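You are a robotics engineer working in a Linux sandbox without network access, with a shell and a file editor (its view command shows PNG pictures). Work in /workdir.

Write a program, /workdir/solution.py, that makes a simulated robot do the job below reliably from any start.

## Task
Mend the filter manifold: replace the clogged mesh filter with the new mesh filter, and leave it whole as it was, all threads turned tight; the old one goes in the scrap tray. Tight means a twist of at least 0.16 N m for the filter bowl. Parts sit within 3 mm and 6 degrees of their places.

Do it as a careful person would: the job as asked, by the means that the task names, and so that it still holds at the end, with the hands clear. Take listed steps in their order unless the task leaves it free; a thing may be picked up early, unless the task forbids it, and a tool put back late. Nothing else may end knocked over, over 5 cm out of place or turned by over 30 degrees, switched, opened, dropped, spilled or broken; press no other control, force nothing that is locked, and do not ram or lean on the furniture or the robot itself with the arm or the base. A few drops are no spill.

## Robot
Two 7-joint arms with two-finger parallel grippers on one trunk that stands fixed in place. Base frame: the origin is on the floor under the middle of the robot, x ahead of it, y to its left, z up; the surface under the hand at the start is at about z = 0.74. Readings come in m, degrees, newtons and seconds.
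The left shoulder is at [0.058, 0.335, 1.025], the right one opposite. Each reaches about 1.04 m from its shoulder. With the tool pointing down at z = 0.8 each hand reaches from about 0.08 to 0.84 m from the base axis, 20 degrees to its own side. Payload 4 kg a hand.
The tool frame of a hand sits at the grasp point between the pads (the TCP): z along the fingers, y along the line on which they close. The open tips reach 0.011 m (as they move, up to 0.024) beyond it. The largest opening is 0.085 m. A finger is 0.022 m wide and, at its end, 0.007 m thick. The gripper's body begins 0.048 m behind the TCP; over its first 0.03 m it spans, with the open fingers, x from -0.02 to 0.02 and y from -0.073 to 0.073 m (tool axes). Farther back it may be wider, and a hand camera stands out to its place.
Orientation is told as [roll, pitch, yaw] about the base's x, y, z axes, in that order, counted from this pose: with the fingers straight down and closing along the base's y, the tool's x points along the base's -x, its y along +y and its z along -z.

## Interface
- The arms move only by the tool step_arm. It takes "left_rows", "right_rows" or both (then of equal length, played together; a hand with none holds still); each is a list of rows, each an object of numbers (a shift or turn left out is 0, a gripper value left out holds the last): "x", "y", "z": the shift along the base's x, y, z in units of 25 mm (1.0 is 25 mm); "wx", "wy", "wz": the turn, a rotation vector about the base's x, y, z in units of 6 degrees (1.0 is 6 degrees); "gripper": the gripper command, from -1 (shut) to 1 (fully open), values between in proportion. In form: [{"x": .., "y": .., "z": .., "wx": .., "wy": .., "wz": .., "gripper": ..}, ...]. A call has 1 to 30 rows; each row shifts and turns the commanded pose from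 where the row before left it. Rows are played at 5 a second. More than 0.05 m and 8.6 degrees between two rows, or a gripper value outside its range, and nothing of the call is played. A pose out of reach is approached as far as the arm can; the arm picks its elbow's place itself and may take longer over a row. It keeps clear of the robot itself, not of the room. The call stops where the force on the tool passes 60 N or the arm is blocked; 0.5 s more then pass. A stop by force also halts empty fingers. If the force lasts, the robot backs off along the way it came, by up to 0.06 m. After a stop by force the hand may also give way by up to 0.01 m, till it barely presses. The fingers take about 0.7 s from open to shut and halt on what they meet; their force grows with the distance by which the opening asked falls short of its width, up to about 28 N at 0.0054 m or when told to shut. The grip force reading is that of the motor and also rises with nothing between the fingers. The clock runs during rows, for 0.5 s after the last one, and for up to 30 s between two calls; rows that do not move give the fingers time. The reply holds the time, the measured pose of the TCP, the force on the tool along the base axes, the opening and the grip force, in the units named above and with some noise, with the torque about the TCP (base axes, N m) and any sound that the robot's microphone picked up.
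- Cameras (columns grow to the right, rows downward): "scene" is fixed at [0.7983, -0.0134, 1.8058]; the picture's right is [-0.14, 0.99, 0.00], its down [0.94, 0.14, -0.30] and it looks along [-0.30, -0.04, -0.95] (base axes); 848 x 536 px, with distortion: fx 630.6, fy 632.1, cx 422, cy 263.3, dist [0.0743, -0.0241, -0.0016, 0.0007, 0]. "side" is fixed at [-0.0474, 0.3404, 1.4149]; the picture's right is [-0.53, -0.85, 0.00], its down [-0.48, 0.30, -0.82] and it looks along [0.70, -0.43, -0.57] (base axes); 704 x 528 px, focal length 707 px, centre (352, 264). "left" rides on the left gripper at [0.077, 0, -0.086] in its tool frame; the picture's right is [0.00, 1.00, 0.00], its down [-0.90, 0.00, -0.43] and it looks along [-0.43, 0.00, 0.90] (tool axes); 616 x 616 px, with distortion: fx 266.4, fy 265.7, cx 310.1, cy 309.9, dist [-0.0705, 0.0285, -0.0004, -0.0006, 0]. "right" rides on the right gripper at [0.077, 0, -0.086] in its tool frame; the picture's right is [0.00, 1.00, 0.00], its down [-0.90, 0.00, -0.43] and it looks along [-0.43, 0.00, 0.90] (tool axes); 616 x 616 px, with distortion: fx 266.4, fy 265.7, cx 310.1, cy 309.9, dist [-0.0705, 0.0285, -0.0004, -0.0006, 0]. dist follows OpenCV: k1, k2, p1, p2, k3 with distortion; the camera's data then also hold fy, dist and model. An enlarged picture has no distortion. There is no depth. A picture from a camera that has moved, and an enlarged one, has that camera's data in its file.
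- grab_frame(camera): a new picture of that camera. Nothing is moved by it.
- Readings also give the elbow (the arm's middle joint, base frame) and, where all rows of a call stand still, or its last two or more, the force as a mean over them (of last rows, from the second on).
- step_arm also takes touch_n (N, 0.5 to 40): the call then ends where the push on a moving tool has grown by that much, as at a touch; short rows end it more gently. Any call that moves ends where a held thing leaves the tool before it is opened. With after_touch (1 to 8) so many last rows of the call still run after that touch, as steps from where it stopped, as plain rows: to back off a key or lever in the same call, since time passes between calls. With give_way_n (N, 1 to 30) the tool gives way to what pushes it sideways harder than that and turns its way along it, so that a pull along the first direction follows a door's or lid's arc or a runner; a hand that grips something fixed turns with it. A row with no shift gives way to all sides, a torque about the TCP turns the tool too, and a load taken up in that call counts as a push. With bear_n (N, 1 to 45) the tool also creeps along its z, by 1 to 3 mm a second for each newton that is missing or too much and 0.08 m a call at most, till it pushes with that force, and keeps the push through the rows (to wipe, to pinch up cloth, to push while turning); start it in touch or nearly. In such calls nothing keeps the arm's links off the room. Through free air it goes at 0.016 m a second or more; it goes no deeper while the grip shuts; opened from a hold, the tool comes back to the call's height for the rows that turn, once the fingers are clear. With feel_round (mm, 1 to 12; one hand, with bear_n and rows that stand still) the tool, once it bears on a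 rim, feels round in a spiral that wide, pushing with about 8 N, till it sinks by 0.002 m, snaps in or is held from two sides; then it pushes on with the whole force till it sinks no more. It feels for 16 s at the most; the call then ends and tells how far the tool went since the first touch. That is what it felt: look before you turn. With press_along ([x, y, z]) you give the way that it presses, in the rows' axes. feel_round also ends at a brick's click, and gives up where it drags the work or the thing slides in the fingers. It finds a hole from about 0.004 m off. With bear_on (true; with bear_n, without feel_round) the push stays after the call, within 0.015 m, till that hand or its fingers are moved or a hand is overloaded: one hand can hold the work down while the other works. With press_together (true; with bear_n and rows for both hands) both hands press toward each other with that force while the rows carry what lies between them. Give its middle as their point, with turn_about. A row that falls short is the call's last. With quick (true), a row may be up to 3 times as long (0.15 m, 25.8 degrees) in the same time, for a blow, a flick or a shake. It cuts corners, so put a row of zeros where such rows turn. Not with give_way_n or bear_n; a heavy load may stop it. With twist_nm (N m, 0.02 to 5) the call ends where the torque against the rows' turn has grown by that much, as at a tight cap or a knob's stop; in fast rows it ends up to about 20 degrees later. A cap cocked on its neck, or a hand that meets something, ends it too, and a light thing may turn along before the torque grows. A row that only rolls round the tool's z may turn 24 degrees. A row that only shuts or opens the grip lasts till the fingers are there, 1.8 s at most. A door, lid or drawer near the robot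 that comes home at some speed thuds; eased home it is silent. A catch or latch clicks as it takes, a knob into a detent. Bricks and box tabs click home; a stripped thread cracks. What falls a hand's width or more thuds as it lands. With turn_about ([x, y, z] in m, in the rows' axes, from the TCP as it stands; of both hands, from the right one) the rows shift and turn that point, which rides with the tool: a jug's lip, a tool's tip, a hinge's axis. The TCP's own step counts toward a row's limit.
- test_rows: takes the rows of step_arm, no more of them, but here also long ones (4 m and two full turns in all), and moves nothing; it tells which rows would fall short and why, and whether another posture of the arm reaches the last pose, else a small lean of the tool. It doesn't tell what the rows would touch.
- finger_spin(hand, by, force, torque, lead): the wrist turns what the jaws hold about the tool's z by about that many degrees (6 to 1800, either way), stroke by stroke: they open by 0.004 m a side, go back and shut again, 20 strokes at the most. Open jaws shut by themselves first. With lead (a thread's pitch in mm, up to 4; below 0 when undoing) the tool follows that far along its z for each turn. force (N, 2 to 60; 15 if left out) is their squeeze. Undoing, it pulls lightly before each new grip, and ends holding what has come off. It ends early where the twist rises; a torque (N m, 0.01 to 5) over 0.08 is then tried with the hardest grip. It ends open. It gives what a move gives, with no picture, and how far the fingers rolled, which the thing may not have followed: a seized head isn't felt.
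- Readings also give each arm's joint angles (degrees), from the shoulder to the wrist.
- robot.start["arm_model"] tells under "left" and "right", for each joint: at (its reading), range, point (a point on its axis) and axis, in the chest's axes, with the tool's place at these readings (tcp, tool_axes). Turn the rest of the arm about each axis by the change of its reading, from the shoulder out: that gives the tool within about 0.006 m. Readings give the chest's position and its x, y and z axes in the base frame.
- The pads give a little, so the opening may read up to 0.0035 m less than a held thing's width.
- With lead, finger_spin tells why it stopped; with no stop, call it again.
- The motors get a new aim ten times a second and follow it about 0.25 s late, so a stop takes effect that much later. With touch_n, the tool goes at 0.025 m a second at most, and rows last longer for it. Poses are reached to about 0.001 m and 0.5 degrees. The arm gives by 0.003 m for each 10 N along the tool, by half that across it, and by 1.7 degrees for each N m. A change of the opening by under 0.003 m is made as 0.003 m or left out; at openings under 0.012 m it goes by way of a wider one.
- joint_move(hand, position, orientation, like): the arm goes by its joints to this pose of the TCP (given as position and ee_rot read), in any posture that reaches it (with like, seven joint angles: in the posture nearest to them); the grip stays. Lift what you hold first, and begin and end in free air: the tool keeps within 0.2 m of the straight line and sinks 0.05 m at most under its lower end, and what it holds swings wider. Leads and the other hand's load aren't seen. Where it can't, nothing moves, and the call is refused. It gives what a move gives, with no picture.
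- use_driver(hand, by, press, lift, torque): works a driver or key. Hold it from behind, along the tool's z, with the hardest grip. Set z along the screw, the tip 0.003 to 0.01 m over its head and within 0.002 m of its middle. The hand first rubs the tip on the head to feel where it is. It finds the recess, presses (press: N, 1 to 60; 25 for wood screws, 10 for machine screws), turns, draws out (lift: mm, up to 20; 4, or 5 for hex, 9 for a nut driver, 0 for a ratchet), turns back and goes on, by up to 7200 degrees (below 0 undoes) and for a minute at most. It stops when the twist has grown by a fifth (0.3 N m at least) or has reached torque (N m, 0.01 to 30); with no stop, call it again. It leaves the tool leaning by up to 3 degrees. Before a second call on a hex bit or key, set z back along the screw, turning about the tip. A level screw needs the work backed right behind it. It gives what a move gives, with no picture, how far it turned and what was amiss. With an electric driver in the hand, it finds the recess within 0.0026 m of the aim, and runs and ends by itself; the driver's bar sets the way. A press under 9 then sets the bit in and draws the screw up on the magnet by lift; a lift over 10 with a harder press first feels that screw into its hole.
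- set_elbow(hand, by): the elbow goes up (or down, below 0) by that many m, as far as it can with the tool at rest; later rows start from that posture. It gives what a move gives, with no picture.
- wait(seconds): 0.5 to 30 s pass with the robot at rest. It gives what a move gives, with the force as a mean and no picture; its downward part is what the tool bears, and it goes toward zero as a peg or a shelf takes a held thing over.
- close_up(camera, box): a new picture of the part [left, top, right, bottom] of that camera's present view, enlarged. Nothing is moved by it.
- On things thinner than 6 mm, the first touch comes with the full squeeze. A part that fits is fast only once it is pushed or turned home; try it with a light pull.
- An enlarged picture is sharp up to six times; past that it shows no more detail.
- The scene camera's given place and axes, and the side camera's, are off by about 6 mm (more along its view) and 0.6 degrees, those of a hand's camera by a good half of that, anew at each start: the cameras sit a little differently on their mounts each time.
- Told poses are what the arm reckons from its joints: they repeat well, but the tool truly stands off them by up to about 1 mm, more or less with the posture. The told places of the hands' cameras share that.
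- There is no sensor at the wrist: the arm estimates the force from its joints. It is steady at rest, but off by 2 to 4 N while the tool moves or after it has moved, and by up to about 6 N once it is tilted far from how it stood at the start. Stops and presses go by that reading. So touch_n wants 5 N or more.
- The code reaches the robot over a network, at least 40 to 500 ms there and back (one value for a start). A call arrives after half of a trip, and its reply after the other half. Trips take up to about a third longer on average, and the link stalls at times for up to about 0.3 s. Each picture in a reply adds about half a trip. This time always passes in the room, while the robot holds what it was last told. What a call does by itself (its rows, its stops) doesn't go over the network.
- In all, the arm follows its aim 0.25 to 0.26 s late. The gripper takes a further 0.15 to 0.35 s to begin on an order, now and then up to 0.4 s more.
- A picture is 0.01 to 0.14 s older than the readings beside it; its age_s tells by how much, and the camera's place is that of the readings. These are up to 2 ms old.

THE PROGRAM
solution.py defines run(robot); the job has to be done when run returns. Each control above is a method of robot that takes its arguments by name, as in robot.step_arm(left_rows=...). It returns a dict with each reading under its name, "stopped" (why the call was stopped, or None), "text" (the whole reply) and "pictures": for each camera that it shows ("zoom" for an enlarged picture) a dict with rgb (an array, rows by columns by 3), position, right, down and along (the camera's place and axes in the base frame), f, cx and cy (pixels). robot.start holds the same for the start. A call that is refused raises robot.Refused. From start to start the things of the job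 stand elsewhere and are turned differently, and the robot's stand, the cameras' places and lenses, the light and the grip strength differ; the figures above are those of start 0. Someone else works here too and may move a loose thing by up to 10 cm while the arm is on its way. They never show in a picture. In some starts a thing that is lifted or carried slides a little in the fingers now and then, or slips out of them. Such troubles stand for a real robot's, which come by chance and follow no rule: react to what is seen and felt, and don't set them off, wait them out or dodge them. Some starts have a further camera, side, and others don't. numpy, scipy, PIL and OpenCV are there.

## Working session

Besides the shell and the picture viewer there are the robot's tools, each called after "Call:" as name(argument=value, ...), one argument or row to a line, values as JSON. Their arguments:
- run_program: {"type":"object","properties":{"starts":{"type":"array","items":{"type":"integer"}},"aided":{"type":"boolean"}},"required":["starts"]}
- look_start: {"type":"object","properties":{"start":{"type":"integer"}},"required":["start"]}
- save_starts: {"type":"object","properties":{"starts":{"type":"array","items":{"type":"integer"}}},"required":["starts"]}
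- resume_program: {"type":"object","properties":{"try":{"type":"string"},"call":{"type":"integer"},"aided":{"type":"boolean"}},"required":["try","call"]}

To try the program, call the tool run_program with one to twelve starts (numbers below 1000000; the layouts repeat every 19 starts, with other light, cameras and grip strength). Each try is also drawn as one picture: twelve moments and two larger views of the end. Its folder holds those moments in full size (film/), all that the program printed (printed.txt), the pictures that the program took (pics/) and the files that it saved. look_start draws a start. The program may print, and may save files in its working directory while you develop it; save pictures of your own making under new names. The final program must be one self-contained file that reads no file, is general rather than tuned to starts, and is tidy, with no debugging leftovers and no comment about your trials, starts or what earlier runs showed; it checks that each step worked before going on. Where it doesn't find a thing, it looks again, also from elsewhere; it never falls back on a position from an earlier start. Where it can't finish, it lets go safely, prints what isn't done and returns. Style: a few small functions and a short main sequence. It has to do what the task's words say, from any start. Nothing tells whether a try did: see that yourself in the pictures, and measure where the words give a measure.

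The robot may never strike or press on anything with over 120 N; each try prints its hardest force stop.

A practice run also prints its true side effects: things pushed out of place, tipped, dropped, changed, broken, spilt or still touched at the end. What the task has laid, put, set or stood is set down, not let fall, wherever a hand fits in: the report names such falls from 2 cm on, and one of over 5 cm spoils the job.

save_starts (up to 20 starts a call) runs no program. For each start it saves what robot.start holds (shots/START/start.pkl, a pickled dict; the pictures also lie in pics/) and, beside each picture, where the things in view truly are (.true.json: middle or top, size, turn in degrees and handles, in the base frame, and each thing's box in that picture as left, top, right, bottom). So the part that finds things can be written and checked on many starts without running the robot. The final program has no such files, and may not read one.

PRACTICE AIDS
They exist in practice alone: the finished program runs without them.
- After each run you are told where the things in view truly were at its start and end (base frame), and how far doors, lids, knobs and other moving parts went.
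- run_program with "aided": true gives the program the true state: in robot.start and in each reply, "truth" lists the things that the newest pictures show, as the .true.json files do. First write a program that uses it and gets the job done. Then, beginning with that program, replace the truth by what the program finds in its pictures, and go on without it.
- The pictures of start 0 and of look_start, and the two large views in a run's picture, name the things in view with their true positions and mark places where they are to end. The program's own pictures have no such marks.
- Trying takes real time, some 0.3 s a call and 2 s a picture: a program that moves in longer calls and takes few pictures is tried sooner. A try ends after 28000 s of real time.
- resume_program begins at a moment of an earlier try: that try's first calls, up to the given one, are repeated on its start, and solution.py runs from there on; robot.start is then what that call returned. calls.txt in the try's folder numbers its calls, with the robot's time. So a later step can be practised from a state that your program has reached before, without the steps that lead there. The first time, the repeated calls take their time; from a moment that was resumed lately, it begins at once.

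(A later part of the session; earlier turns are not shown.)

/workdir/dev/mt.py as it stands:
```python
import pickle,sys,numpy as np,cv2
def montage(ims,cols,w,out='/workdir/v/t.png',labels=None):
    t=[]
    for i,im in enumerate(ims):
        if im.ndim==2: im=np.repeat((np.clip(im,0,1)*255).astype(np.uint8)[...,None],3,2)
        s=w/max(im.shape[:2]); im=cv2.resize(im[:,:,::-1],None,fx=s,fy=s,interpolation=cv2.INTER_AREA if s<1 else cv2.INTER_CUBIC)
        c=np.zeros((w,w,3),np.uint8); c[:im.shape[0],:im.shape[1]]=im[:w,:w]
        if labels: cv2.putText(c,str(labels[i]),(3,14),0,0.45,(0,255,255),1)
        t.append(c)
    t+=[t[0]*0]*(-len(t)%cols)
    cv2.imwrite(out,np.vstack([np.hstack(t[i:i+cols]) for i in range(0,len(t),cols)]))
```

```bash
cd /workdir && cat dev/e4.py && ls -la runs/007_start0 runs/008_start1 && python3 -c "
import pickle
S=pickle.load(open('runs/007_start0/shots.pkl','rb'))
for i,s in enumerate(S): print(i,s['tag'],s['pos'],s['rot'],s['gap'],'zoom' in s)
print(S[0]['truth'])
print({k:(v if k!='rgb' else v.shape) for k,v in S[1]['zoom'].items()})
"
```

```text
import json
S=np.array([0.06,-0.335,1.025])
def az(p): return np.degrees(np.arctan2(p[1]-S[1],p[0]-S[0]))
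def tilt_for(ps,yaw=None):
    for t in range(0,45,3):
        ok=True
        for p in ps:
            y=np.radians(az(p)-25 if yaw is None else yaw); a=np.radians(t)
            z=np.array([np.sin(a)*np.cos(y),np.sin(a)*np.sin(y),-np.cos(a)])
            if np.linalg.norm(np.array(p)-0.3095*z-S)>0.722: ok=False
        if ok: return t
def G(w): return 2*w/0.085-1
SH=[]
def shot(robot,R,tag,p=None,half=70):
    r=robot.grab_frame(camera='right'); pic=r['pictures']['right']
    rec=dict(tag=tag,truth=r['truth'],pos=R.pos.tolist(),rot=R.last['right_ee_rot'],gap=R.last['right_finger_gap'],pic=pic)
    log('     ',tag,[(t['name'][:10],t['centre'],t['tilt']) for t in r['truth'] if 'filter' in t['name']])
    if p is not None:
        v=np.array(p)-pic['position']; z=v@pic['along']
        u=pic['cx']+pic['f']*(v@pic['right'])/z; w=pic['cy']+pic['f']*(v@pic['down'])/z
        u=np.clip(u,half,616-half);w=np.clip(w,half,616-half)
        rec['zoom']=robot.close_up(camera='right',box=[int(u-half),int(w-half),int(u+half),int(w+half)])['pictures']['zoom']
    SH.append(rec); return r
def where(robot,R,name,tag,p=None,half=70):
    t=thing(shot(robot,R,tag,p,half),name)
    if t is None: t=thing(robot.grab_frame(camera='scene'),name)
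    return np.array(t['centre']),t['tilt']
def goto(R,p,yaw,tilt,**k):
    R.go(p,rot=(0,-tilt,yaw),**k)
    if np.linalg.norm(R.pos-p)>0.0015 and not R.last['stopped']: R.go(p,rot=(0,-tilt,yaw))
def pick(robot,R,name,p,dz,yaw,tilt,w,up):
    for i in range(3):
        goto(R,np.r_[p[:2],p[2]+dz+up],yaw,tilt,step=.04,grip=G(w+0.03))
        q,tl=where(robot,R,name,'over '+name,p)
        moved=np.linalg.norm(q-p)>0.004; p=q
        if tl>20: raise RuntimeError('fallen '+name)
        if not moved: break
        log('MOVED',name,q)
    goto(R,p+[0,0,dz],yaw,tilt,step=.015); brief(R,'at '+name)
    shot(robot,R,'around '+name,p,100)
    R.grip(-1); brief(R,'grip')
    shot(robot,R,'gripped '+name,p,100)
    return p
def job(robot):
    R=Arm(robot,'right'); L=Arm(robot,'left')
    b=np.array(thing(robot.start,'filter bowl')['centre']); tray=np.array(thing(robot.start,'scrap tray','top')['top'])
    L.go([0.36,0.48,1.12],50,step=.045)
    goto(R,np.array([0.45,-0.1,1.1]),0,10,step=.045)
    n,_=where(robot,R,'new mesh filter','survey')
    R.go([b[0]-.03,b[1],0.99],0,step=.045); shot(robot,R,'cal',b+[0,0,.05],50)
    R.shift([0,0,0],[0,0,-90],turn=23.9); shot(robot,R,'cal',b+[0,0,.05],50)
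    R.shift([0.03,0,-0.05])
    R.shift([0,0,0],[0,0,-90],turn=23.9); shot(robot,R,'cal',b+[0,0,.05],70)
    R.shift([0,0,0],[0,0,-110],turn=23.9); shot(robot,R,'cal',b+[0,0,.05],70)
    R.shift(np.r_[b[:2],0.864]-R.pos,step=0.02,grip=0.5); brief(R,'down')
    shot(robot,R,'around bowl')
    roll=lambda a:[{'wz':a/13/6}]*13
    for i in range(7):
        R.rows([{'gripper':-1}]+roll(300)); brief(R,'undo')
        if i>=4:
            z=R.pos[2]; R.shift([0,0,0.012],step=.003,touch_n=12); brief(R,'pull')
            shot(robot,R,'pull')
            if not R.last['stopped']: break
            R.shift([0,0,z-R.pos[2]])
        R.rows([{'gripper':.5},{'z':0.0017/.025}]+roll(-300))
    R.shift([0,0,0.972-R.pos[2]],step=.008); brief(R,'lifted')
    shot(robot,R,'bowl lifted')

    rng=np.random.default_rng(int(abs(robot.start['right_position'][0])*1e5))
    def drop(name,w,t,y):
        a=np.radians(rng.uniform(150,280)); d=rng.uniform(0.03,0.15); u=np.array([np.cos(a),np.sin(a),0])
        R.shift(u*d,step=.02)
        r=R.shift(u*0.05,step=.015,grip=G(w+0.008)); brief(R,'drop '+name)
        log('dropped at',np.round(R.pos-b,3))
        R.shift([0,0,0.0],grip=1)
        goto(R,np.array([b[0]-.08,b[1]-.03,1.03]),0,0,step=.04); r=shot(robot,R,'search')
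        t=thing(r,name) or thing(robot.grab_frame(camera='scene'),name)
        log('LANDED',name,t and (np.round(np.array(t['centre'])-[b[0],b[1],0],3).tolist(),t['tilt'],t['yaw'],t['size']))
        if t is None: return
        p=np.array(t['centre'])
        if p[2]<0.7: return
        SH.pop(); shot(robot,R,'search '+name,p,45)
        for yy in (0,-80):
            tl=tilt_for([np.r_[p[:2],.92]],yy) 
            if tl is None: continue
            h=np.array([np.cos(np.radians(yy)),np.sin(np.radians(yy))])
            goto(R,np.r_[p[:2]-0.02*h,max(p[2]+0.13,0.93 if np.linalg.norm(p[:2]-b[:2])<0.15 else 0.88)],yy,tl,step=.04); shot(robot,R,'near '+name,p,100 if 'bowl' in name else 70 if 'mesh' in name else 45)
        R.shift([0,0,0.96-R.pos[2]])
    y=az(b)-25
    drop('filter bowl',.045,0,y)
    pick(robot,R,'filter spring',np.r_[b[:2],0.874],0.0165,y,0,0.022,0.05)
    R.shift([0,0,0.025],step=.008)
    drop('filter spring',.022,0,y)
    pick(robot,R,'clogged mesh filter',np.r_[b[:2],0.826],0.032,y,0,0.026,0.06)
    R.shift([0,0,0.96-R.pos[2]],step=.008)
    drop('clogged mesh filter',.026,0,y)
    goto(R,np.array([b[0]-.08,b[1]-.03,1.03]),0,0,step=.04)
    n,_=where(robot,R,'new mesh filter','look')
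    t=tilt_for([np.r_[b[:2],.965],np.r_[n[:2],.9]])
    goto(R,np.r_[n[:2],.92],az(n)-25,t,step=.03)
    n=pick(robot,R,'new mesh filter',n,0.032,az(n)-25,t,0.026,0.07)
    R.shift([0,0,0.09],step=.015)
    goto(R,np.r_[(n[:2]+b[:2])/2,.965],y,t,step=.03)
    goto(R,np.r_[b[:2],.965],y,t,step=.03)
    drop('new mesh filter',.026,0,y)
    goto(R,np.r_[b[:2]-[.03,0],.96],0,0,step=.03); shot(robot,R,'manifold',np.r_[b[:2],.78],100)
def run(robot):
    import pickle,traceback
    try: job(robot)
    except Exception: log(traceback.format_exc()); print('failed')
    pickle.dump(SH,open('shots.pkl','wb'))
runs/007_start0:
total 78052
drwxr-xr-x  4 agent agent     4096 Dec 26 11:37 .
drwxr-xr-x 32 agent agent     4096 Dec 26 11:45 ..
-rw-r--r--  1 agent agent     3499 Jan  1  1970 calls.txt
drwxr-xr-x  2 agent agent     4096 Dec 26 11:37 film
-rw-r--r--  1 agent agent  1256215 Jan  1  1970 film.png
-rw-r--r--  1 agent agent    12248 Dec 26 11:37 log.txt
drwxr-xr-x  2 agent agent     4096 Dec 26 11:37 pics
-rw-r--r--  1 agent agent        0 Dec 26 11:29 printed.txt
-rw-r--r--  1 agent agent 78617401 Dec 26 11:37 shots.pkl
-rw-r--r--  1 agent agent     9697 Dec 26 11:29 solution.py

runs/008_start1:
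total 23360
drwxr-xr-x  4 agent agent     4096 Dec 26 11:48 .
drwxr-xr-x 32 agent agent     4096 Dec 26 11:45 ..
-rw-r--r--  1 agent agent      959 Jan  1  1970 calls.txt
drwxr-xr-x  2 agent agent     4096 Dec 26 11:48 film
-rw-r--r--  1 agent agent  1095068 Jan  1  1970 film.png
-rw-r--r--  1 agent agent     3181 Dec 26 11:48 log.txt
drwxr-xr-x  2 agent agent     4096 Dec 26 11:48 pics
-rw-r--r--  1 agent agent        7 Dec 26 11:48 printed.txt
-rw-r--r--  1 agent agent 22785141 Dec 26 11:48 shots.pkl
-rw-r--r--  1 agent agent     8171 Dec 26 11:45 solution.py
0 survey [0.4495, -0.0999, 1.0995] [-0.3, -9.6, 0.1] 0.0851 False
1 cal [0.5455, -0.0354, 0.9923] [0.2, -0.5, -0.1] 0.0851 True
2 cal [0.546, -0.036, 0.9899] [0.2, -0.3, -90.0] 0.0851 True
3 cal [0.5757, -0.0358, 0.9406] [0.2, -0.3, 179.9] 0.0851 True
4 cal [0.5752, -0.0352, 0.9404] [0.2, -0.2, 69.6] 0.0851 True
5 around bowl [0.5757, -0.0355, 0.8634] [0.3, -0.2, 69.8] 0.0644 False
6 pull [0.5756, -0.036, 0.8824] [0.5, -0.6, 9.9] 0.0437 False
7 bowl lifted [0.5757, -0.0356, 0.973] [0.5, -0.5, 9.9] 0.0437 False
8 bowl carried [0.4274, 0.0502, 0.9719] [-0.2, 0.0, 21.2] 0.0437 False
9 bowl set [0.4275, 0.0503, 0.9173] [-0.1, 0.0, 21.2] 0.0679 False
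10 over filter spring [0.5748, -0.0345, 0.9409] [0.1, 0.0, 5.5] 0.0522 True
11 around filter spring [0.5747, -0.0359, 0.8903] [-0.3, 0.0, 5.0] 0.0522 True
12 gripped filter spring [0.5746, -0.0358, 0.8905] [-0.3, 0.0, 5.0] 0.022 True
13 spring carried [0.5745, -0.2051, 0.93] [0.2, 0.0, -10.7] 0.0213 True
14 spring set [0.5753, -0.205, 0.8268] [0.1, -0.1, -10.6] 0.0455 True
15 over clogged mesh filter [0.5756, -0.0349, 0.9197] [0.1, -12.1, 5.2] 0.0563 True
16 around clogged mesh filter [0.5749, -0.0352, 0.8572] [0.1, -12.1, 5.2] 0.0563 True
17 gripped clogged mesh filter [0.5749, -0.0354, 0.8576] [0.1, -12.1, 5.2] 0.0262 True
18 old lifted [0.574, -0.0347, 0.9643] [0.1, -12.1, 5.2] 0.0262 True
19 old carried [0.5954, 0.1951, 0.8698] [-0.1, -12.0, 20.0] 0.0262 False
20 old set [0.5943, 0.195, 0.8738] [-0.1, -11.9, 20.0] 0.05 False
21 stem [0.5752, -0.0346, 0.93] [0.1, -12.2, 5.2] 0.05 True
22 look [0.5752, -0.0346, 0.93] [0.1, -12.2, 5.2] 0.05 False
23 over new mesh filter [0.644, -0.0895, 0.88] [-0.4, -0.3, -2.1] 0.056 True
24 around new mesh filter [0.644, -0.0896, 0.8103] [0.0, -0.1, -2.6] 0.056 True
25 gripped new mesh filter [0.6441, -0.0892, 0.8103] [0.1, -0.2, -2.6] 0.0262 True
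26 new over stem [0.5754, -0.0348, 0.9656] [-0.3, 0.0, 5.5] 0.0255 True
27 inserted [0.5756, -0.0349, 0.8583] [-0.2, 0.1, 5.4] 0.0255 False
28 new set [0.5757, -0.0354, 0.9182] [-0.2, 0.0, 5.5] 0.0497 True
29 look [0.5757, -0.0354, 0.9182] [-0.2, 0.0, 5.5] 0.0497 False
30 over filter spring [0.5749, -0.2056, 0.8262] [0.0, 0.1, -10.7] 0.0528 True
31 around filter spring [0.5748, -0.2065, 0.767] [0.0, 0.2, -10.8] 0.0528 True
32 gripped filter spring [0.575, -0.2066, 0.767] [0.0, 0.1, -10.8] 0.0213 True
33 spring over stem [0.5753, -0.0351, 0.9195] [-0.2, 0.0, 5.2] 0.0213 True
34 spring back [0.5741, -0.0349, 0.9379] [0.0, 0.0, 5.2] 0.0504 True
35 look [0.5741, -0.0349, 0.9379] [0.0, 0.0, 5.2] 0.0504 False
36 over filter bowl [0.4268, 0.05, 0.9054] [-0.1, -0.2, 21.4] 0.0703 True
37 around filter bowl [0.4265, 0.0498, 0.8156] [0.0, 0.1, 21.4] 0.0703 True
38 gripped filter bowl [0.4269, 0.0496, 0.8162] [0.1, 0.1, 21.4] 0.0437 True
39 bowl over stem [0.5747, -0.0354, 0.972] [0.2, -0.1, 10.2] 0.0 False
40 bowl on [0.7149, -0.1198, 0.9829] [-0.1, -0.6, 10.3] 0.0 False
41 end [0.7095, -0.1214, 0.9908] [0.1, -0.7, 91.3] 0.0637 False
[{'name': 'new mesh filter', 'centre': [0.644, -0.089, 0.778], 'size': [0.026, 0.026, 0.076], 'yaw': 151.0, 'tilt': 0, 'foot_top_z': [0.74, 0.816]}, {'name': 'filter bowl', 'centre': [0.575, -0.035, 0.841], 'size': [0.049, 0.049, 0.106], 'yaw': -90.0, 'tilt': 0, 'foot_top_z': [0.788, 0.894]}, {'name': 'scrap tray', 'top': [0.595, 0.195, 0.743], 'size': [0.114, 0.134], 'yaw': -90.0}]
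{'position': array([ 0.4679, -0.0357,  1.0776]), 'right': array([0.001, 1.   , 0.005]), 'down': array([ 0.8997, -0.0031,  0.4364]), 'along': array([ 0.4364,  0.004 , -0.8997]), 'f': 1626.2, 'cx': 314.3, 'cy': 195.8, 'age_s': 0.025, 'rgb': (616, 616, 3)}
```

View /workdir/start0/pics/000_scene.png

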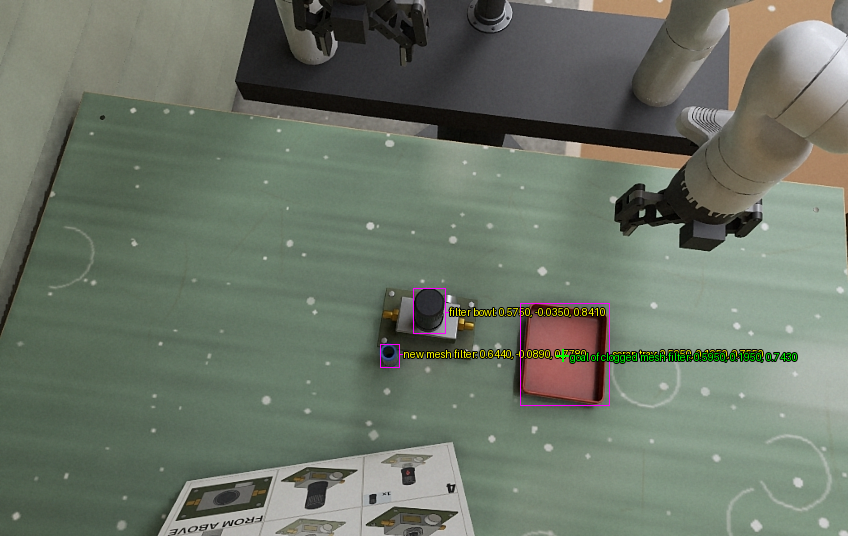

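View /workdir/start0/pics/000_right.png

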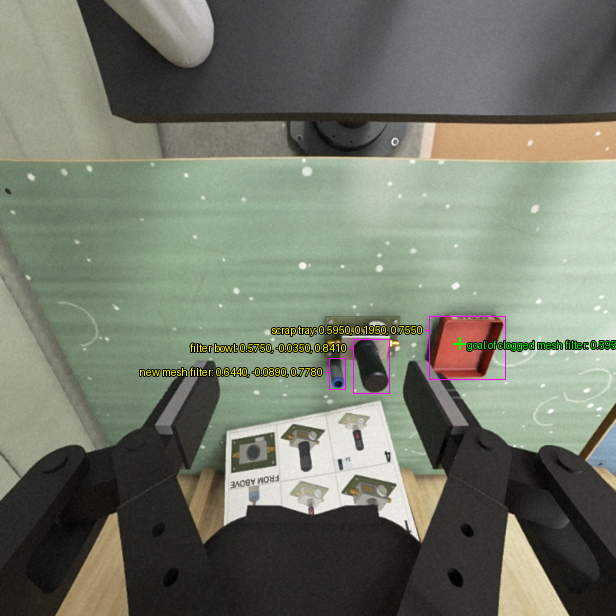

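```bash
cd /workdir && python3 -c "
import pickle,sys
sys.path.insert(0,'dev')
from mt import montage
S=pickle.load(open('runs/007_start0/shots.pkl','rb'))
Z=[s for s in S if 'zoom' in s]
montage([s['zoom']['rgb'] for s in Z],6,300,labels=[s['tag'] for s in Z])
S=pickle.load(open('runs/007_start2/shots.pkl','rb'))
Z=[s for s in S if s['tag'] in ('survey','cal','around bowl','bowl lifted','bowl carried','spring carried','old carried','new over stem','bowl over stem','bowl on','end','spring over stem','stem')]
montage([s['pic']['rgb'] for s in Z],4,450,labels=[s['tag'] for s in Z],out='v/t2.png')
"
```

```text
(no output)
```

View /workdir/v/t.png

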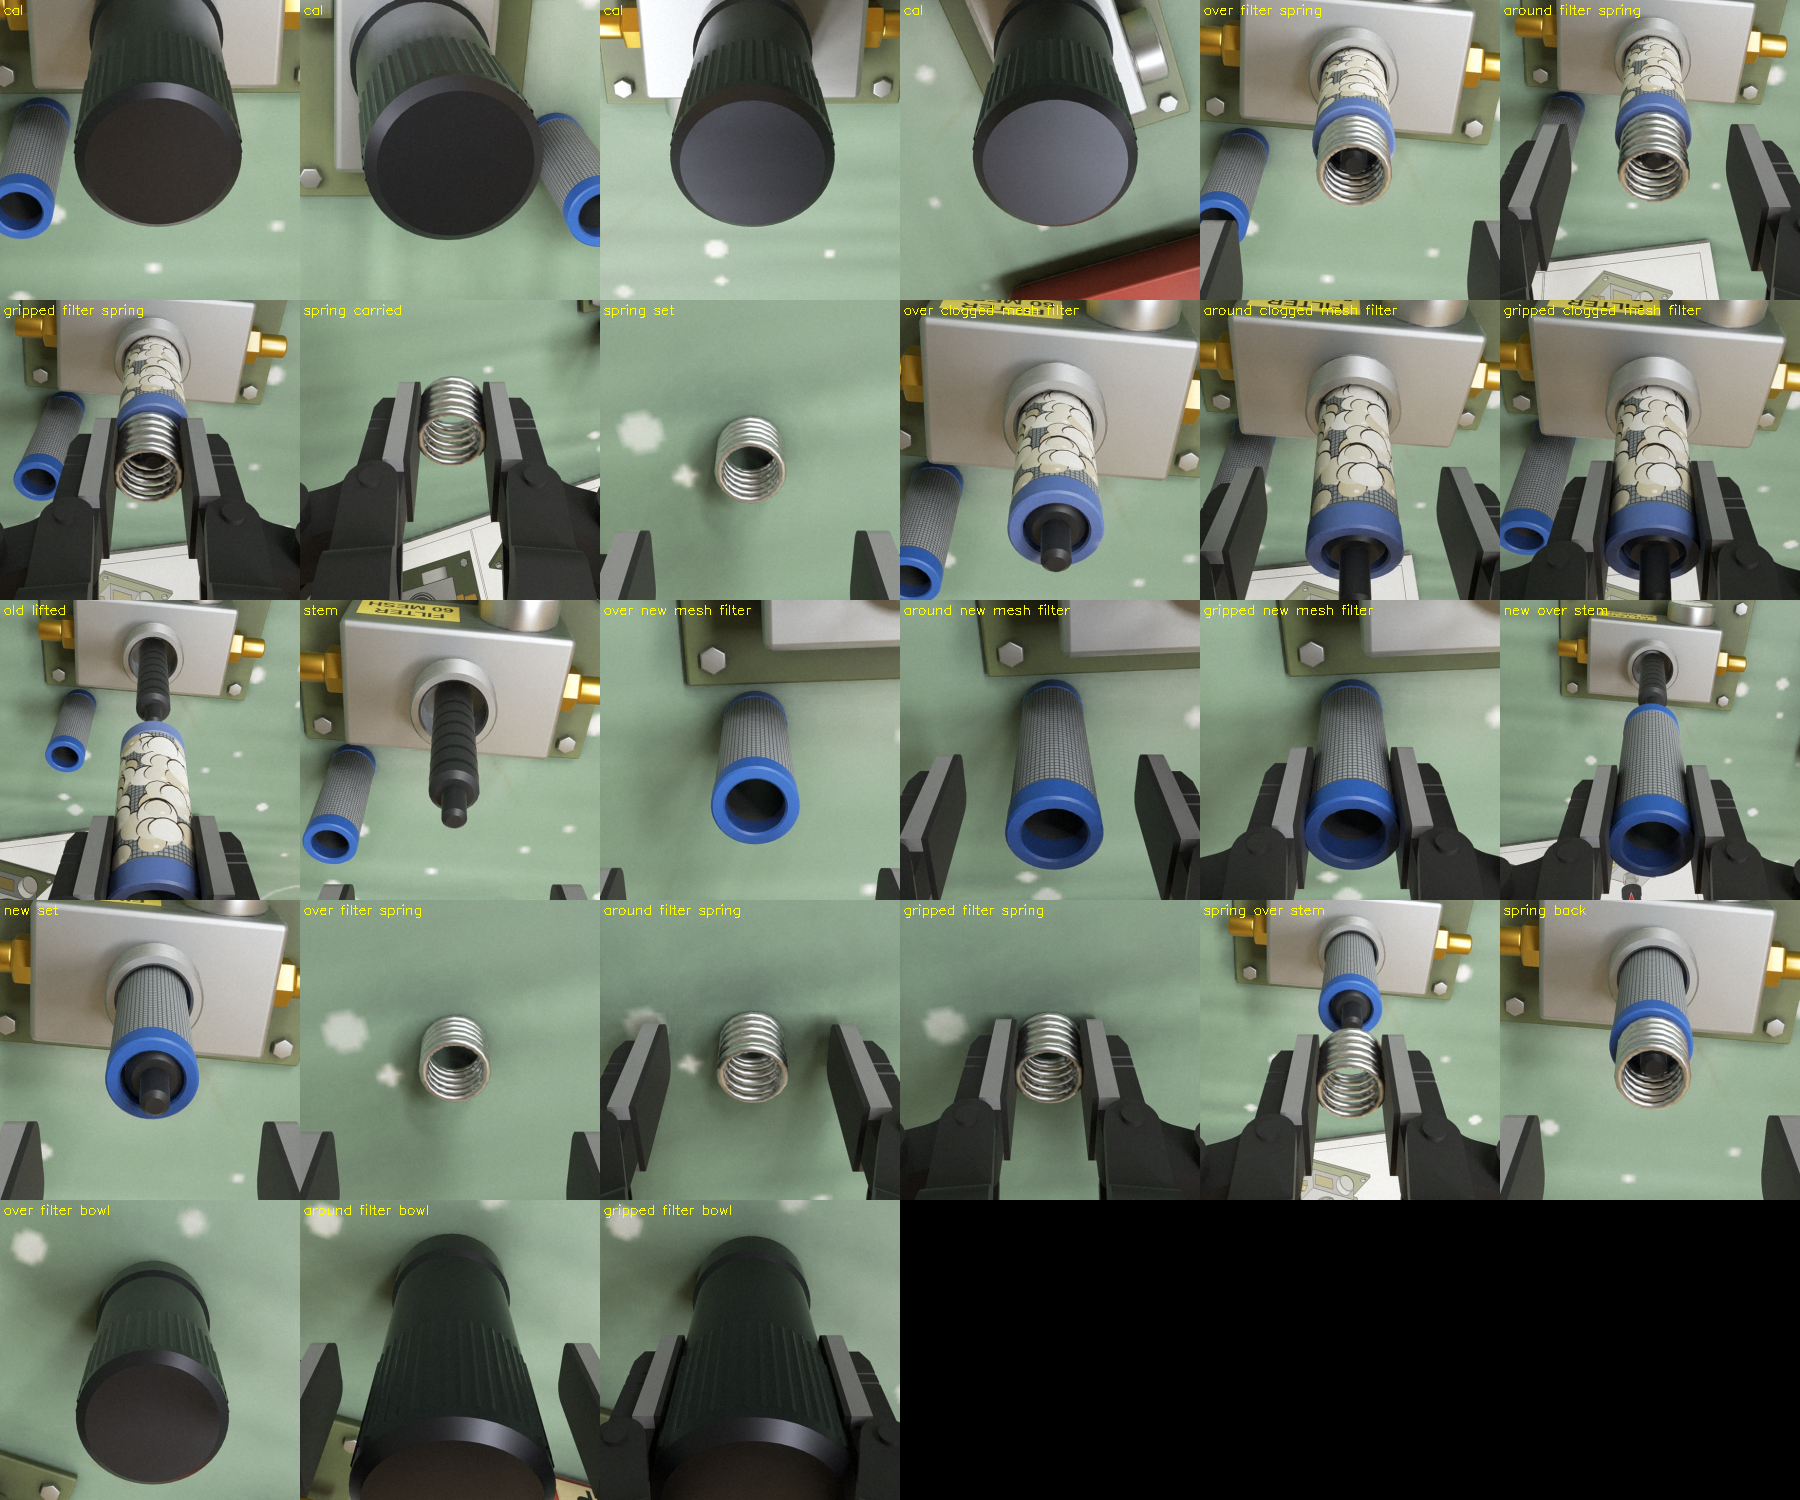

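View /workdir/v/t2.png

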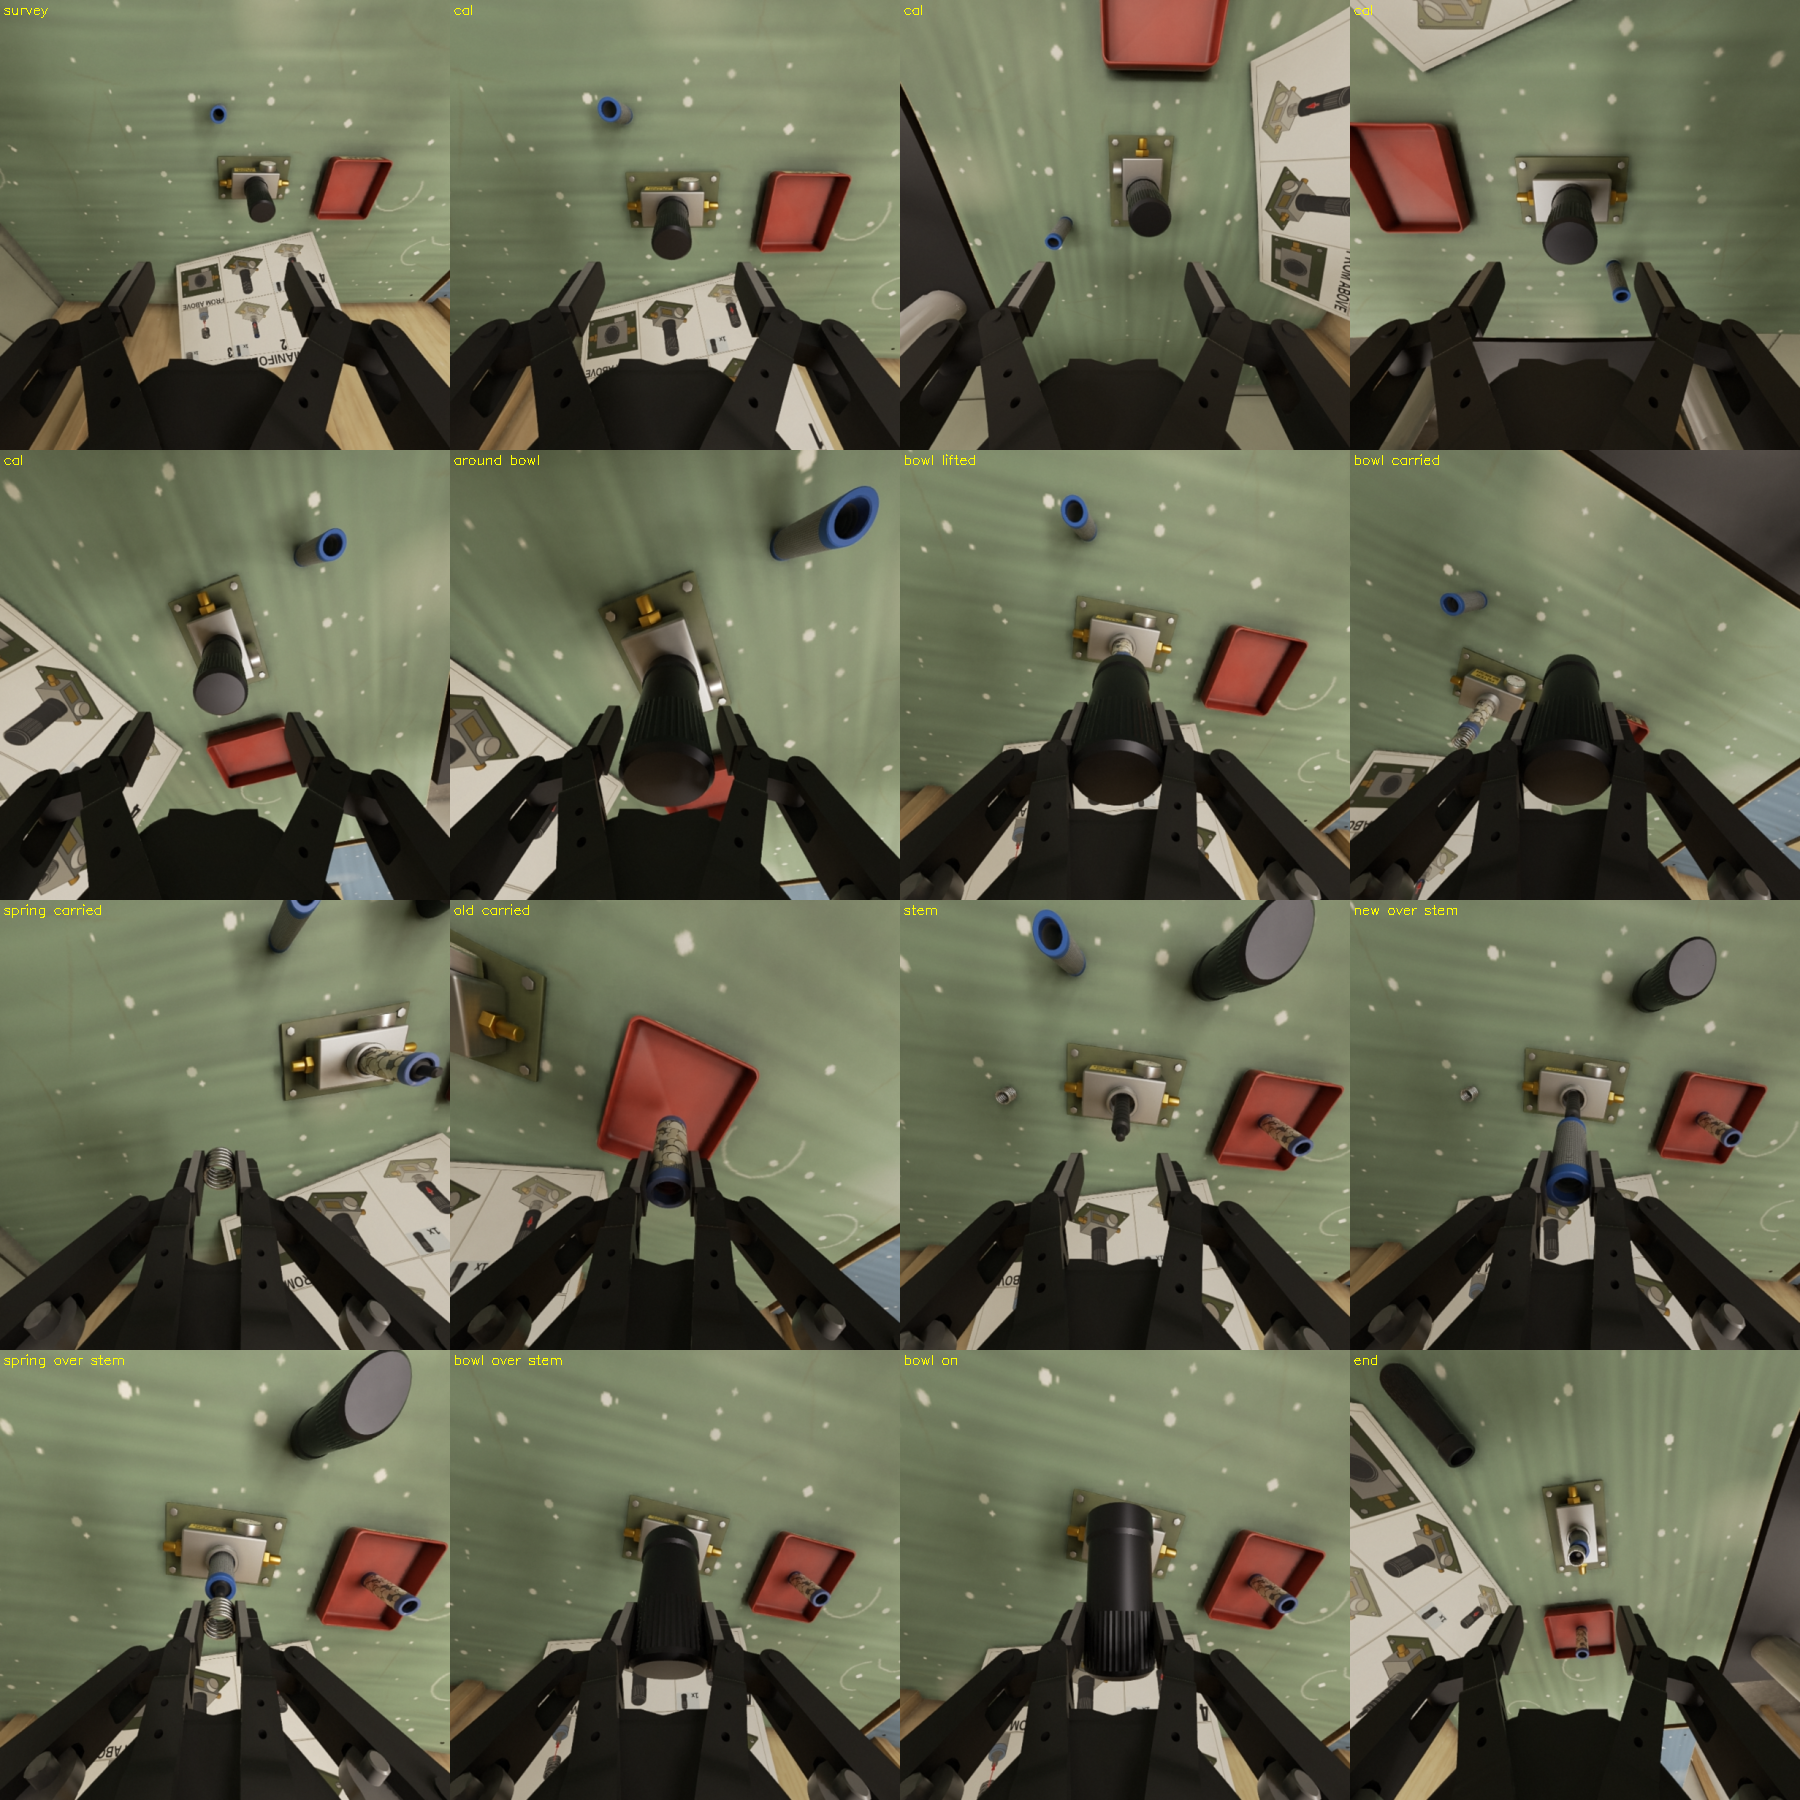

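```bash
cd /workdir && grep -h LANDED runs/008*/log.txt | sort | cut -c1-110; echo; grep -l -i "test_rows" runs/*/solution.py; grep -h -i "spin" runs/00[3-6]*/log.txt runs/00[2-6]*/printed.txt 2>/dev/null | cut -c1-420 | head -14; python3 -c "
import pickle,numpy as np
for i in range(19):
    import json,glob
    t=json.load(open(glob.glob(f'shots/{i}/pics/*scene*.true.json')[0]))
    t=t if isinstance(t,list) else t.get('things',t)
    d={x['name']:x.get('centre',x.get('top')) for x in t}
    b=np.array(d['filter bowl']); n=np.array(d.get('new mesh filter',[0,0,0]))
    print(i,b[:2],'dR %.3f dL %.3f'%(np.hypot(b[0]-.06,b[1]+.335),np.hypot(b[0]-.06,b[1]-.335)),'new',np.round(n-b,3)[:2],end=' | ' if i%2==0 else '\n')
"
```

```text
LANDED clogged mesh filter ([-0.046, -0.139, 0.753], 90, 63.0, [0.026, 0.026, 0.076])
LANDED clogged mesh filter ([-0.069, -0.19, 0.753], 90, -157.0, [0.026, 0.026, 0.076])
LANDED clogged mesh filter ([-0.072, 0.06, 0.753], 90, -10.0, [0.026, 0.026, 0.076])
LANDED clogged mesh filter ([-0.077, -0.08, 0.756], 85, -78.0, [0.026, 0.026, 0.076])
LANDED clogged mesh filter ([-0.096, -0.062, 0.753], 90, -4.0, [0.026, 0.026, 0.076])
LANDED clogged mesh filter ([-0.101, -0.11, 0.753], 90, -49.0, [0.026, 0.026, 0.076])
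LANDED clogged mesh filter ([-0.133, 0.103, 0.753], 90, -162.0, [0.026, 0.026, 0.076])
LANDED clogged mesh filter ([-0.139, 0.004, 0.753], 90, -19.0, [0.026, 0.026, 0.076])
LANDED clogged mesh filter ([-0.142, 0.011, 0.753], 90, -102.0, [0.026, 0.026, 0.076])
LANDED clogged mesh filter ([-0.251, -0.491, 0.753], 90, 72.0, [0.026, 0.026, 0.076])
LANDED clogged mesh filter ([0.029, -0.201, 0.753], 90, -170.0, [0.026, 0.026, 0.076])
LANDED filter bowl ([-0.045, 0.121, 0.764], 91, -56.0, [0.049, 0.049, 0.106])
LANDED filter bowl ([-0.049, -0.215, 0.764], 91, 150.0, [0.049, 0.049, 0.106])
LANDED filter bowl ([-0.076, -0.26, 0.764], 91, -18.0, [0.049, 0.049, 0.106])
LANDED filter bowl ([-0.145, 0.025, 0.764], 91, -92.0, [0.049, 0.049, 0.106])
LANDED filter bowl ([-0.243, 0.715, 0.757], 92, 87.0, [0.049, 0.049, 0.106])
LANDED filter bowl ([-0.371, -0.035, 0.763], 91, -163.0, [0.049, 0.049, 0.106])
LANDED filter bowl ([0.0, 0.0, 0.849], 0, -35.0, [0.049, 0.049, 0.106])
LANDED filter bowl ([0.028, -0.372, 0.764], 91, -63.0, [0.049, 0.049, 0.106])
LANDED filter bowl ([0.092, -0.192, 0.764], 91, 175.0, [0.049, 0.049, 0.106])
LANDED filter bowl ([0.096, -0.139, 0.764], 91, 177.0, [0.049, 0.049, 0.106])
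LANDED filter bowl ([0.159, -0.299, 0.763], 91, -23.0, [0.049, 0.049, 0.106])
LANDED filter bowl ([0.228, -0.159, 0.764], 91, -169.0, [0.049, 0.049, 0.106])
LANDED filter spring ([-0.023, -0.338, 0.75], 0, -122.0, [0.022, 0.022, 0.02])
LANDED filter spring ([-0.028, -0.112, 0.751], 90, -23.0, [0.022, 0.022, 0.02])
LANDED filter spring ([-0.031, -0.145, 0.751], 90, -175.0, [0.022, 0.022, 0.02])
LANDED filter spring ([-0.108, -0.076, 0.751], 90, -52.0, [0.022, 0.022, 0.02])
LANDED filter spring ([-0.12, -0.648, 0.011], 90, -144.0, [0.022, 0.022, 0.02])
LANDED filter spring ([-0.182, -0.06, 0.75], 0, -81.0, [0.022, 0.022, 0.02])
LANDED filter spring ([-0.185, 0.006, 0.751], 90, -92.0, [0.022, 0.022, 0.02])
LANDED filter spring ([-0.354, 0.086, 0.75], 107, 130.0, [0.022, 0.022, 0.02])
LANDED filter spring ([-0.357, -0.175, 0.747], 90, -180.0, [0.022, 0.022, 0.02])
LANDED filter spring ([-0.869, -0.708, 0.011], 90, -145.0, [0.022, 0.022, 0.02])
LANDED filter spring ([0.006, -0.113, 0.75], 0, -81.0, [0.022, 0.022, 0.02])
LANDED new mesh filter ([-0.021, -0.254, 0.753], 90, -7.0, [0.026, 0.026, 0.076])
LANDED new mesh filter ([-0.091, -0.076, 0.753], 90, -18.0, [0.026, 0.026, 0.076])
LANDED new mesh filter ([-0.094, -0.046, 0.753], 90, -54.0, [0.026, 0.026, 0.076])
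LANDED new mesh filter ([-0.142, 0.009, 0.753], 90, 101.0, [0.026, 0.026, 0.076])
LANDED new mesh filter ([-0.159, -0.046, 0.753], 90, -12.0, [0.026, 0.026, 0.076])
LANDED new mesh filter ([-0.175, -0.062, 0.753], 90, 90.0, [0.026, 0.026, 0.076])
LANDED new mesh filter ([-0.318, -0.017, 0.753], 90, 153.0, [0.026, 0.026, 0.076])
LANDED new mesh filter ([-0.357, 0.607, 0.013], 90, 29.0, [0.026, 0.026, 0.076])

runs/005_start12/solution.py
runs/005_start3/solution.py
runs/005_start8/solution.py
spin t 42.3 p [0.5249, -0.0347, 0.8629] r [0.1, 0.1, 141.7] F [-0.6, 1.6, 0.5] T 0.05 gap 0.0672 0.1 j7 -31.7 | the twist at the wrist rose to the torque asked for {'fingers rolled': 1.0, 'strokes': 2}
spin t 51.5 p [0.5245, -0.0353, 0.8647] r [0.0, 0.2, 51.6] F [-0.8, 1.4, -0.4] T 0.24 gap 0.0672 0.1 j7 -128.0 |  {'fingers rolled': 90.0, 'strokes': 2}
spin t 43.5 p [0.5243, -0.0347, 0.8646] r [0.2, 0.0, 147.5] F [-0.2, -1.9, 1.4] T 0.19 gap 0.0671 0.2 j7 -23.1 | the twist at the wrist rose to the torque asked for {'fingers rolled': 1.0, 'strokes': 2}
spin t 53.3 p [0.5254, -0.0342, 0.8664] r [0.0, 0.2, 57.6] F [1.0, -1.0, 0.3] T -0.03 gap 0.0675 0.1 j7 -121.0 |  {'fingers rolled': 90.0, 'strokes': 2}
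spin t 42.1 p [0.5747, -0.1342, 0.8643] r [0.2, 0.0, 148.1] F [0.6, 1.5, -0.2] T 0.02 gap 0.0673 0.1 j7 -25.8 | the twist at the wrist rose to the torque asked for {'fingers rolled': 0.0, 'strokes': 2}
spin t 51.2 p [0.5753, -0.1341, 0.8643] r [-0.1, 0.2, 58.3] F [-0.1, 0.4, 0.1] T -0.23 gap 0.0677 0.1 j7 -114.1 |  {'fingers rolled': 90.0, 'strokes': 2}
spin t 42.0 p [0.5255, 0.0147, 0.8646] r [-0.4, 0.1, 148.0] F [1.0, -0.1, 0.1] T -0.1 gap 0.0672 0.0 j7 -36.0 | the twist at the wrist rose to the torque asked for {'fingers rolled': 1.0, 'strokes': 2}
spin t 50.5 p [0.5257, 0.0148, 0.8662] r [0.1, -0.2, 58.3] F [0.9, 0.0, 0.3] T -0.14 gap 0.0676 0.1 j7 -128.8 |  {'fingers rolled': 90.0, 'strokes': 2}
spin right t 75.6 p [0.575, 0.0155, 0.8764] r [0.6, -0.1, 30.5] F [0.9, 0.1, -0.8] T [-0.16, 0.08, -0.04] gap 0.0677 0.0 j [20.7, 54.1, -30.9, 58.8, 25.2, 72.9, 162.6] stop None pics []
spin right t 150.4 p [0.5742, 0.0154, 0.8814] r [-0.3, 0.2, 30.6] F [0.9, -0.5, -0.1] T [0.06, -0.03, -0.13] gap 0.0677 0.1 j [18.8, 55.6, -38.2, 57.8, 32.1, 75.9, 159.0] stop None pics []
spin right t 227.1 p [0.5744, 0.0163, 0.8854] r [-0.4, 0.2, 30.6] F [0.5, -0.9, -0.2] T [0.15, -0.02, 0.06] gap 0.0677 0.0 j [18.3, 56.0, -40.2, 57.2, 33.6, 77.0, 158.3] stop None pics []
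spin right t 249.6 p [0.5744, 0.0159, 0.8875] r [-0.5, 0.1, 30.5] F [0.6, 0.2, -0.3] T [0.01, -0.03, 0.03] gap 0.0677 0.1 j [18.4, 55.7, -40.1, 57.3, 33.6, 77.2, 158.1] stop None pics []
0 [ 0.575 -0.035] dR 0.596 dL 0.634 new [ 0.069 -0.054] | 1 [ 0.625 -0.035] dR 0.640 dL 0.675 new [0.079 0.05 ]
2 [ 0.525 -0.035] dR 0.553 dL 0.594 new [-0.138 -0.074] | 3 [ 0.675 -0.035] dR 0.684 dL 0.718 new [0.028 0.131]
4 [ 0.525 -0.085] dR 0.528 dL 0.627 new [-0.066 -0.047] | 5 [ 0.625 -0.035] dR 0.640 dL 0.675 new [ 0.058 -0.236]
6 [ 0.625 -0.035] dR 0.640 dL 0.675 new [ 0.187 -0.255] | 7 [ 0.575 -0.135] dR 0.552 dL 0.697 new [ 0.073 -0.118]
8 [0.575 0.015] dR 0.623 dL 0.606 new [ 0.059 -0.189] | 9 [0.525 0.015] dR 0.582 dL 0.564 new [-0.038 -0.093]
10 [ 0.675 -0.135] dR 0.647 dL 0.774 new [-0.073  0.017] | 11 [ 0.575 -0.135] dR 0.552 dL 0.697 new [ 0.073 -0.016]
12 [0.575 0.065] dR 0.652 dL 0.581 new [ 0.118 -0.205] | 13 [0.625 0.015] dR 0.665 dL 0.649 new [-0.096 -0.19 ]
14 [ 0.525 -0.035] dR 0.553 dL 0.594 new [ 0.009 -0.096] | 15 [ 0.525 -0.035] dR 0.553 dL 0.594 new [-0.138 -0.035]
16 [ 0.525 -0.035] dR 0.553 dL 0.594 new [0.093 0.092] | 17 [ 0.575 -0.035] dR 0.596 dL 0.634 new [ 0.006 -0.124]
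18 [ 0.575 -0.035] dR 0.596 dL 0.634 new [-0.126 -0.034] | 
```

```bash
cd /workdir && grep -h "^do" runs/007_start{3,5,6,8}/log.txt | sed -E 's/ r \[[^]]*\]//' | cut -c1-150; python3 -c "
import pickle
s=pickle.load(open('shots/0/start.pkl','rb'))
print(s.keys()); import pprint; pprint.pprint(s['arm_model']['right'],width=200,compact=True)
"; ls runs/007_start0/pics | head -5; du -sh runs; df -h . | tail -1
```

```text
down t 17.3 p [0.6757, -0.0348, 0.8643] F [-3.6, -0.1, -0.7] T 0.28 gap 0.0642 0.1 j7 -120.6 |  
do t 209.2 p [0.6753, -0.0352, 0.8706] F [-2.5, -0.8, -6.1] T 0.26 gap 0.0437 25.2 j7 -113.6 |  
do t 221.5 p [0.6753, -0.0354, 0.8694] F [-3.4, -2.2, -1.6] T 0.26 gap 0.0448 25.4 j7 -115.9 |  
do t 234.2 p [0.6752, -0.0356, 0.8673] F [-3.3, -1.0, -1.1] T 0.18 gap 0.0448 25.0 j7 -113.4 |  
do t 247.4 p [0.6753, -0.0354, 0.8666] F [-1.0, -5.2, -3.0] T 0.23 gap 0.0437 24.8 j7 -114.9 |  
do t 260.1 p [0.6756, -0.0336, 0.8653] F [2.3, -1.6, -2.3] T 0.43 gap 0.0448 25.1 j7 -117.5 |  
do t 272.5 p [0.6757, -0.0336, 0.8649] F [1.4, 0.0, -0.6] T 0.3 gap 0.0448 24.3 j7 -114.6 |  
do t 285.2 p [0.6755, -0.0337, 0.8648] F [0.9, 0.4, -0.3] T 0.38 gap 0.0448 24.9 j7 -116.8 |  
down t 20.6 p [0.6253, -0.0348, 0.8652] F [-3.3, -1.4, -0.8] T 0.0 gap 0.0643 0.2 j7 -108.9 |  
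do t 235.9 p [0.6249, -0.035, 0.8708] F [-0.8, -0.4, -5.5] T -0.02 gap 0.0435 25.1 j7 -105.8 |  
do t 248.5 p [0.6248, -0.036, 0.8694] F [-2.1, -5.0, 0.8] T -0.02 gap 0.0449 25.5 j7 -104.8 |  
do t 261.0 p [0.6249, -0.0363, 0.8675] F [-3.0, -6.6, -0.6] T -0.01 gap 0.0449 25.4 j7 -104.9 |  
do t 273.5 p [0.6251, -0.0353, 0.8665] F [0.9, -0.7, -1.3] T -0.04 gap 0.0435 22.2 j7 -106.6 |  
do t 285.7 p [0.625, -0.0352, 0.8653] F [0.4, -2.5, -1.6] T 0.08 gap 0.0449 26.0 j7 -103.6 |  
do t 297.8 p [0.6249, -0.0359, 0.8648] F [-4.0, -2.8, 0.9] T 0.08 gap 0.0449 26.3 j7 -105.5 |  
do t 310.1 p [0.625, -0.0357, 0.865] F [-3.6, -2.7, -1.9] T 0.11 gap 0.0449 26.0 j7 -105.6 |  
down t 16.8 p [0.625, -0.0356, 0.8641] F [1.0, -0.3, -1.3] T 0.12 gap 0.0643 0.0 j7 -109.3 |  
do t 208.8 p [0.6245, -0.0337, 0.8712] F [0.2, -2.7, -5.5] T 0.06 gap 0.0435 39.7 j7 -104.9 |  
do t 221.1 p [0.6247, -0.0338, 0.8695] F [2.4, -2.3, 0.6] T 0.11 gap 0.0449 39.4 j7 -107.4 |  
do t 232.9 p [0.6246, -0.0337, 0.8684] F [1.6, -2.6, -0.4] T 0.04 gap 0.0449 39.7 j7 -107.2 |  
do t 245.8 p [0.6246, -0.034, 0.8661] F [2.2, -0.5, -4.4] T 0.0 gap 0.0435 39.3 j7 -106.6 |  
do t 259.5 p [0.625, -0.0328, 0.8651] F [1.8, 0.7, 1.2] T 0.34 gap 0.0449 39.6 j7 -103.3 |  
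do t 272.9 p [0.625, -0.0327, 0.8651] F [1.4, 0.3, -0.2] T 0.22 gap 0.0449 37.8 j7 -105.4 |  
do t 285.4 p [0.6248, -0.0335, 0.8652] F [2.8, -0.8, -0.1] T 0.32 gap 0.0449 38.8 j7 -105.4 |  
down t 20.9 p [0.5754, 0.0143, 0.8637] F [1.6, 0.7, -0.1] T 0.02 gap 0.0644 0.0 j7 -109.4 |  
do t 233.2 p [0.5744, 0.0152, 0.8736] F [3.0, -1.5, 1.1] T 0.15 gap 0.0435 30.6 j7 -99.9 |  
do t 245.9 p [0.5743, 0.0146, 0.8684] F [0.7, -4.1, -0.1] T 0.07 gap 0.0449 30.6 j7 -102.2 |  
do t 259.2 p [0.5747, 0.0149, 0.8668] F [5.0, -3.1, -0.3] T 0.08 gap 0.0449 30.4 j7 -102.2 |  
do t 272.6 p [0.5744, 0.0144, 0.8655] F [2.5, -4.0, 0.7] T 0.13 gap 0.044 29.8 j7 -101.8 |  
do t 285.2 p [0.5745, 0.0162, 0.8643] F [3.2, -1.8, -0.7] T 0.28 gap 0.0449 30.8 j7 -104.3 |  
do t 298.0 p [0.5746, 0.0182, 0.8654] F [5.0, 3.8, -0.1] T 0.27 gap 0.0449 31.1 j7 -99.9 |  
do t 311.3 p [0.5744, 0.0162, 0.8647] F [2.1, 0.2, 0.9] T 0.25 gap 0.0449 30.9 j7 -101.5 |  
dict_keys(['stopped', 'text', 'clock', 'left_position', 'left_ee_rot', 'left_contact_force', 'left_torque', 'left_finger_gap', 'left_finger_force', 'left_joint angles', 'left_elbow', 'right_position', 'right_ee_rot', 'right_contact_force', 'right_torque', 'right_finger_gap', 'right_finger_force', 'right_joint angles', 'right_elbow', 'chest position', 'chest axes', 'pictures', 'arm_model'])
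{'at': [8.36, 4.93, -26.9, 81.09, 2.21, 94.48, 145.08],
 'axis': [[0.0, 0.0, 1.0], [-0.1454, 0.9894, 0.0], [-0.0851, -0.0125, -0.9963], [-0.5756, 0.8168, 0.0389], [-0.8166, -0.5718, -0.0786], [-0.5736, 0.8192, 0.0004], [-0.0002, -0.0007, 1.0]],
 'point': [[0.06, -0.33, -0.1284], [0.0608, -0.3353, 0.0], [0.0796, -0.339, 0.2096], [0.0938, -0.3312, 0.4194], [0.2604, -0.2068, 0.4361], [0.3468, -0.1461, 0.4444], [0.3467, -0.1458, 0.277]],
 'range': [[-175.0, 175.0], [-126.0, 126.0], [-175.0, 175.0], [2.0, 145.0], [-175.0, 175.0], [-117.0, 117.0], [-175.0, 175.0]],
 'slides': [False, False, False, False, False, False, False],
 'tcp': [0.3468, -0.1457, 0.1349],
 'tool_axes': [[-1.0, -0.0014, -0.0002], [-0.0014, 1.0, 0.0007], [0.0002, 0.0007, -1.0]]}
000_left.json
000_left.png
000_right.json
000_right.png
000_scene.json
2.0G	runs
/dev/vda        252G  3.5G   78G   5% /
```

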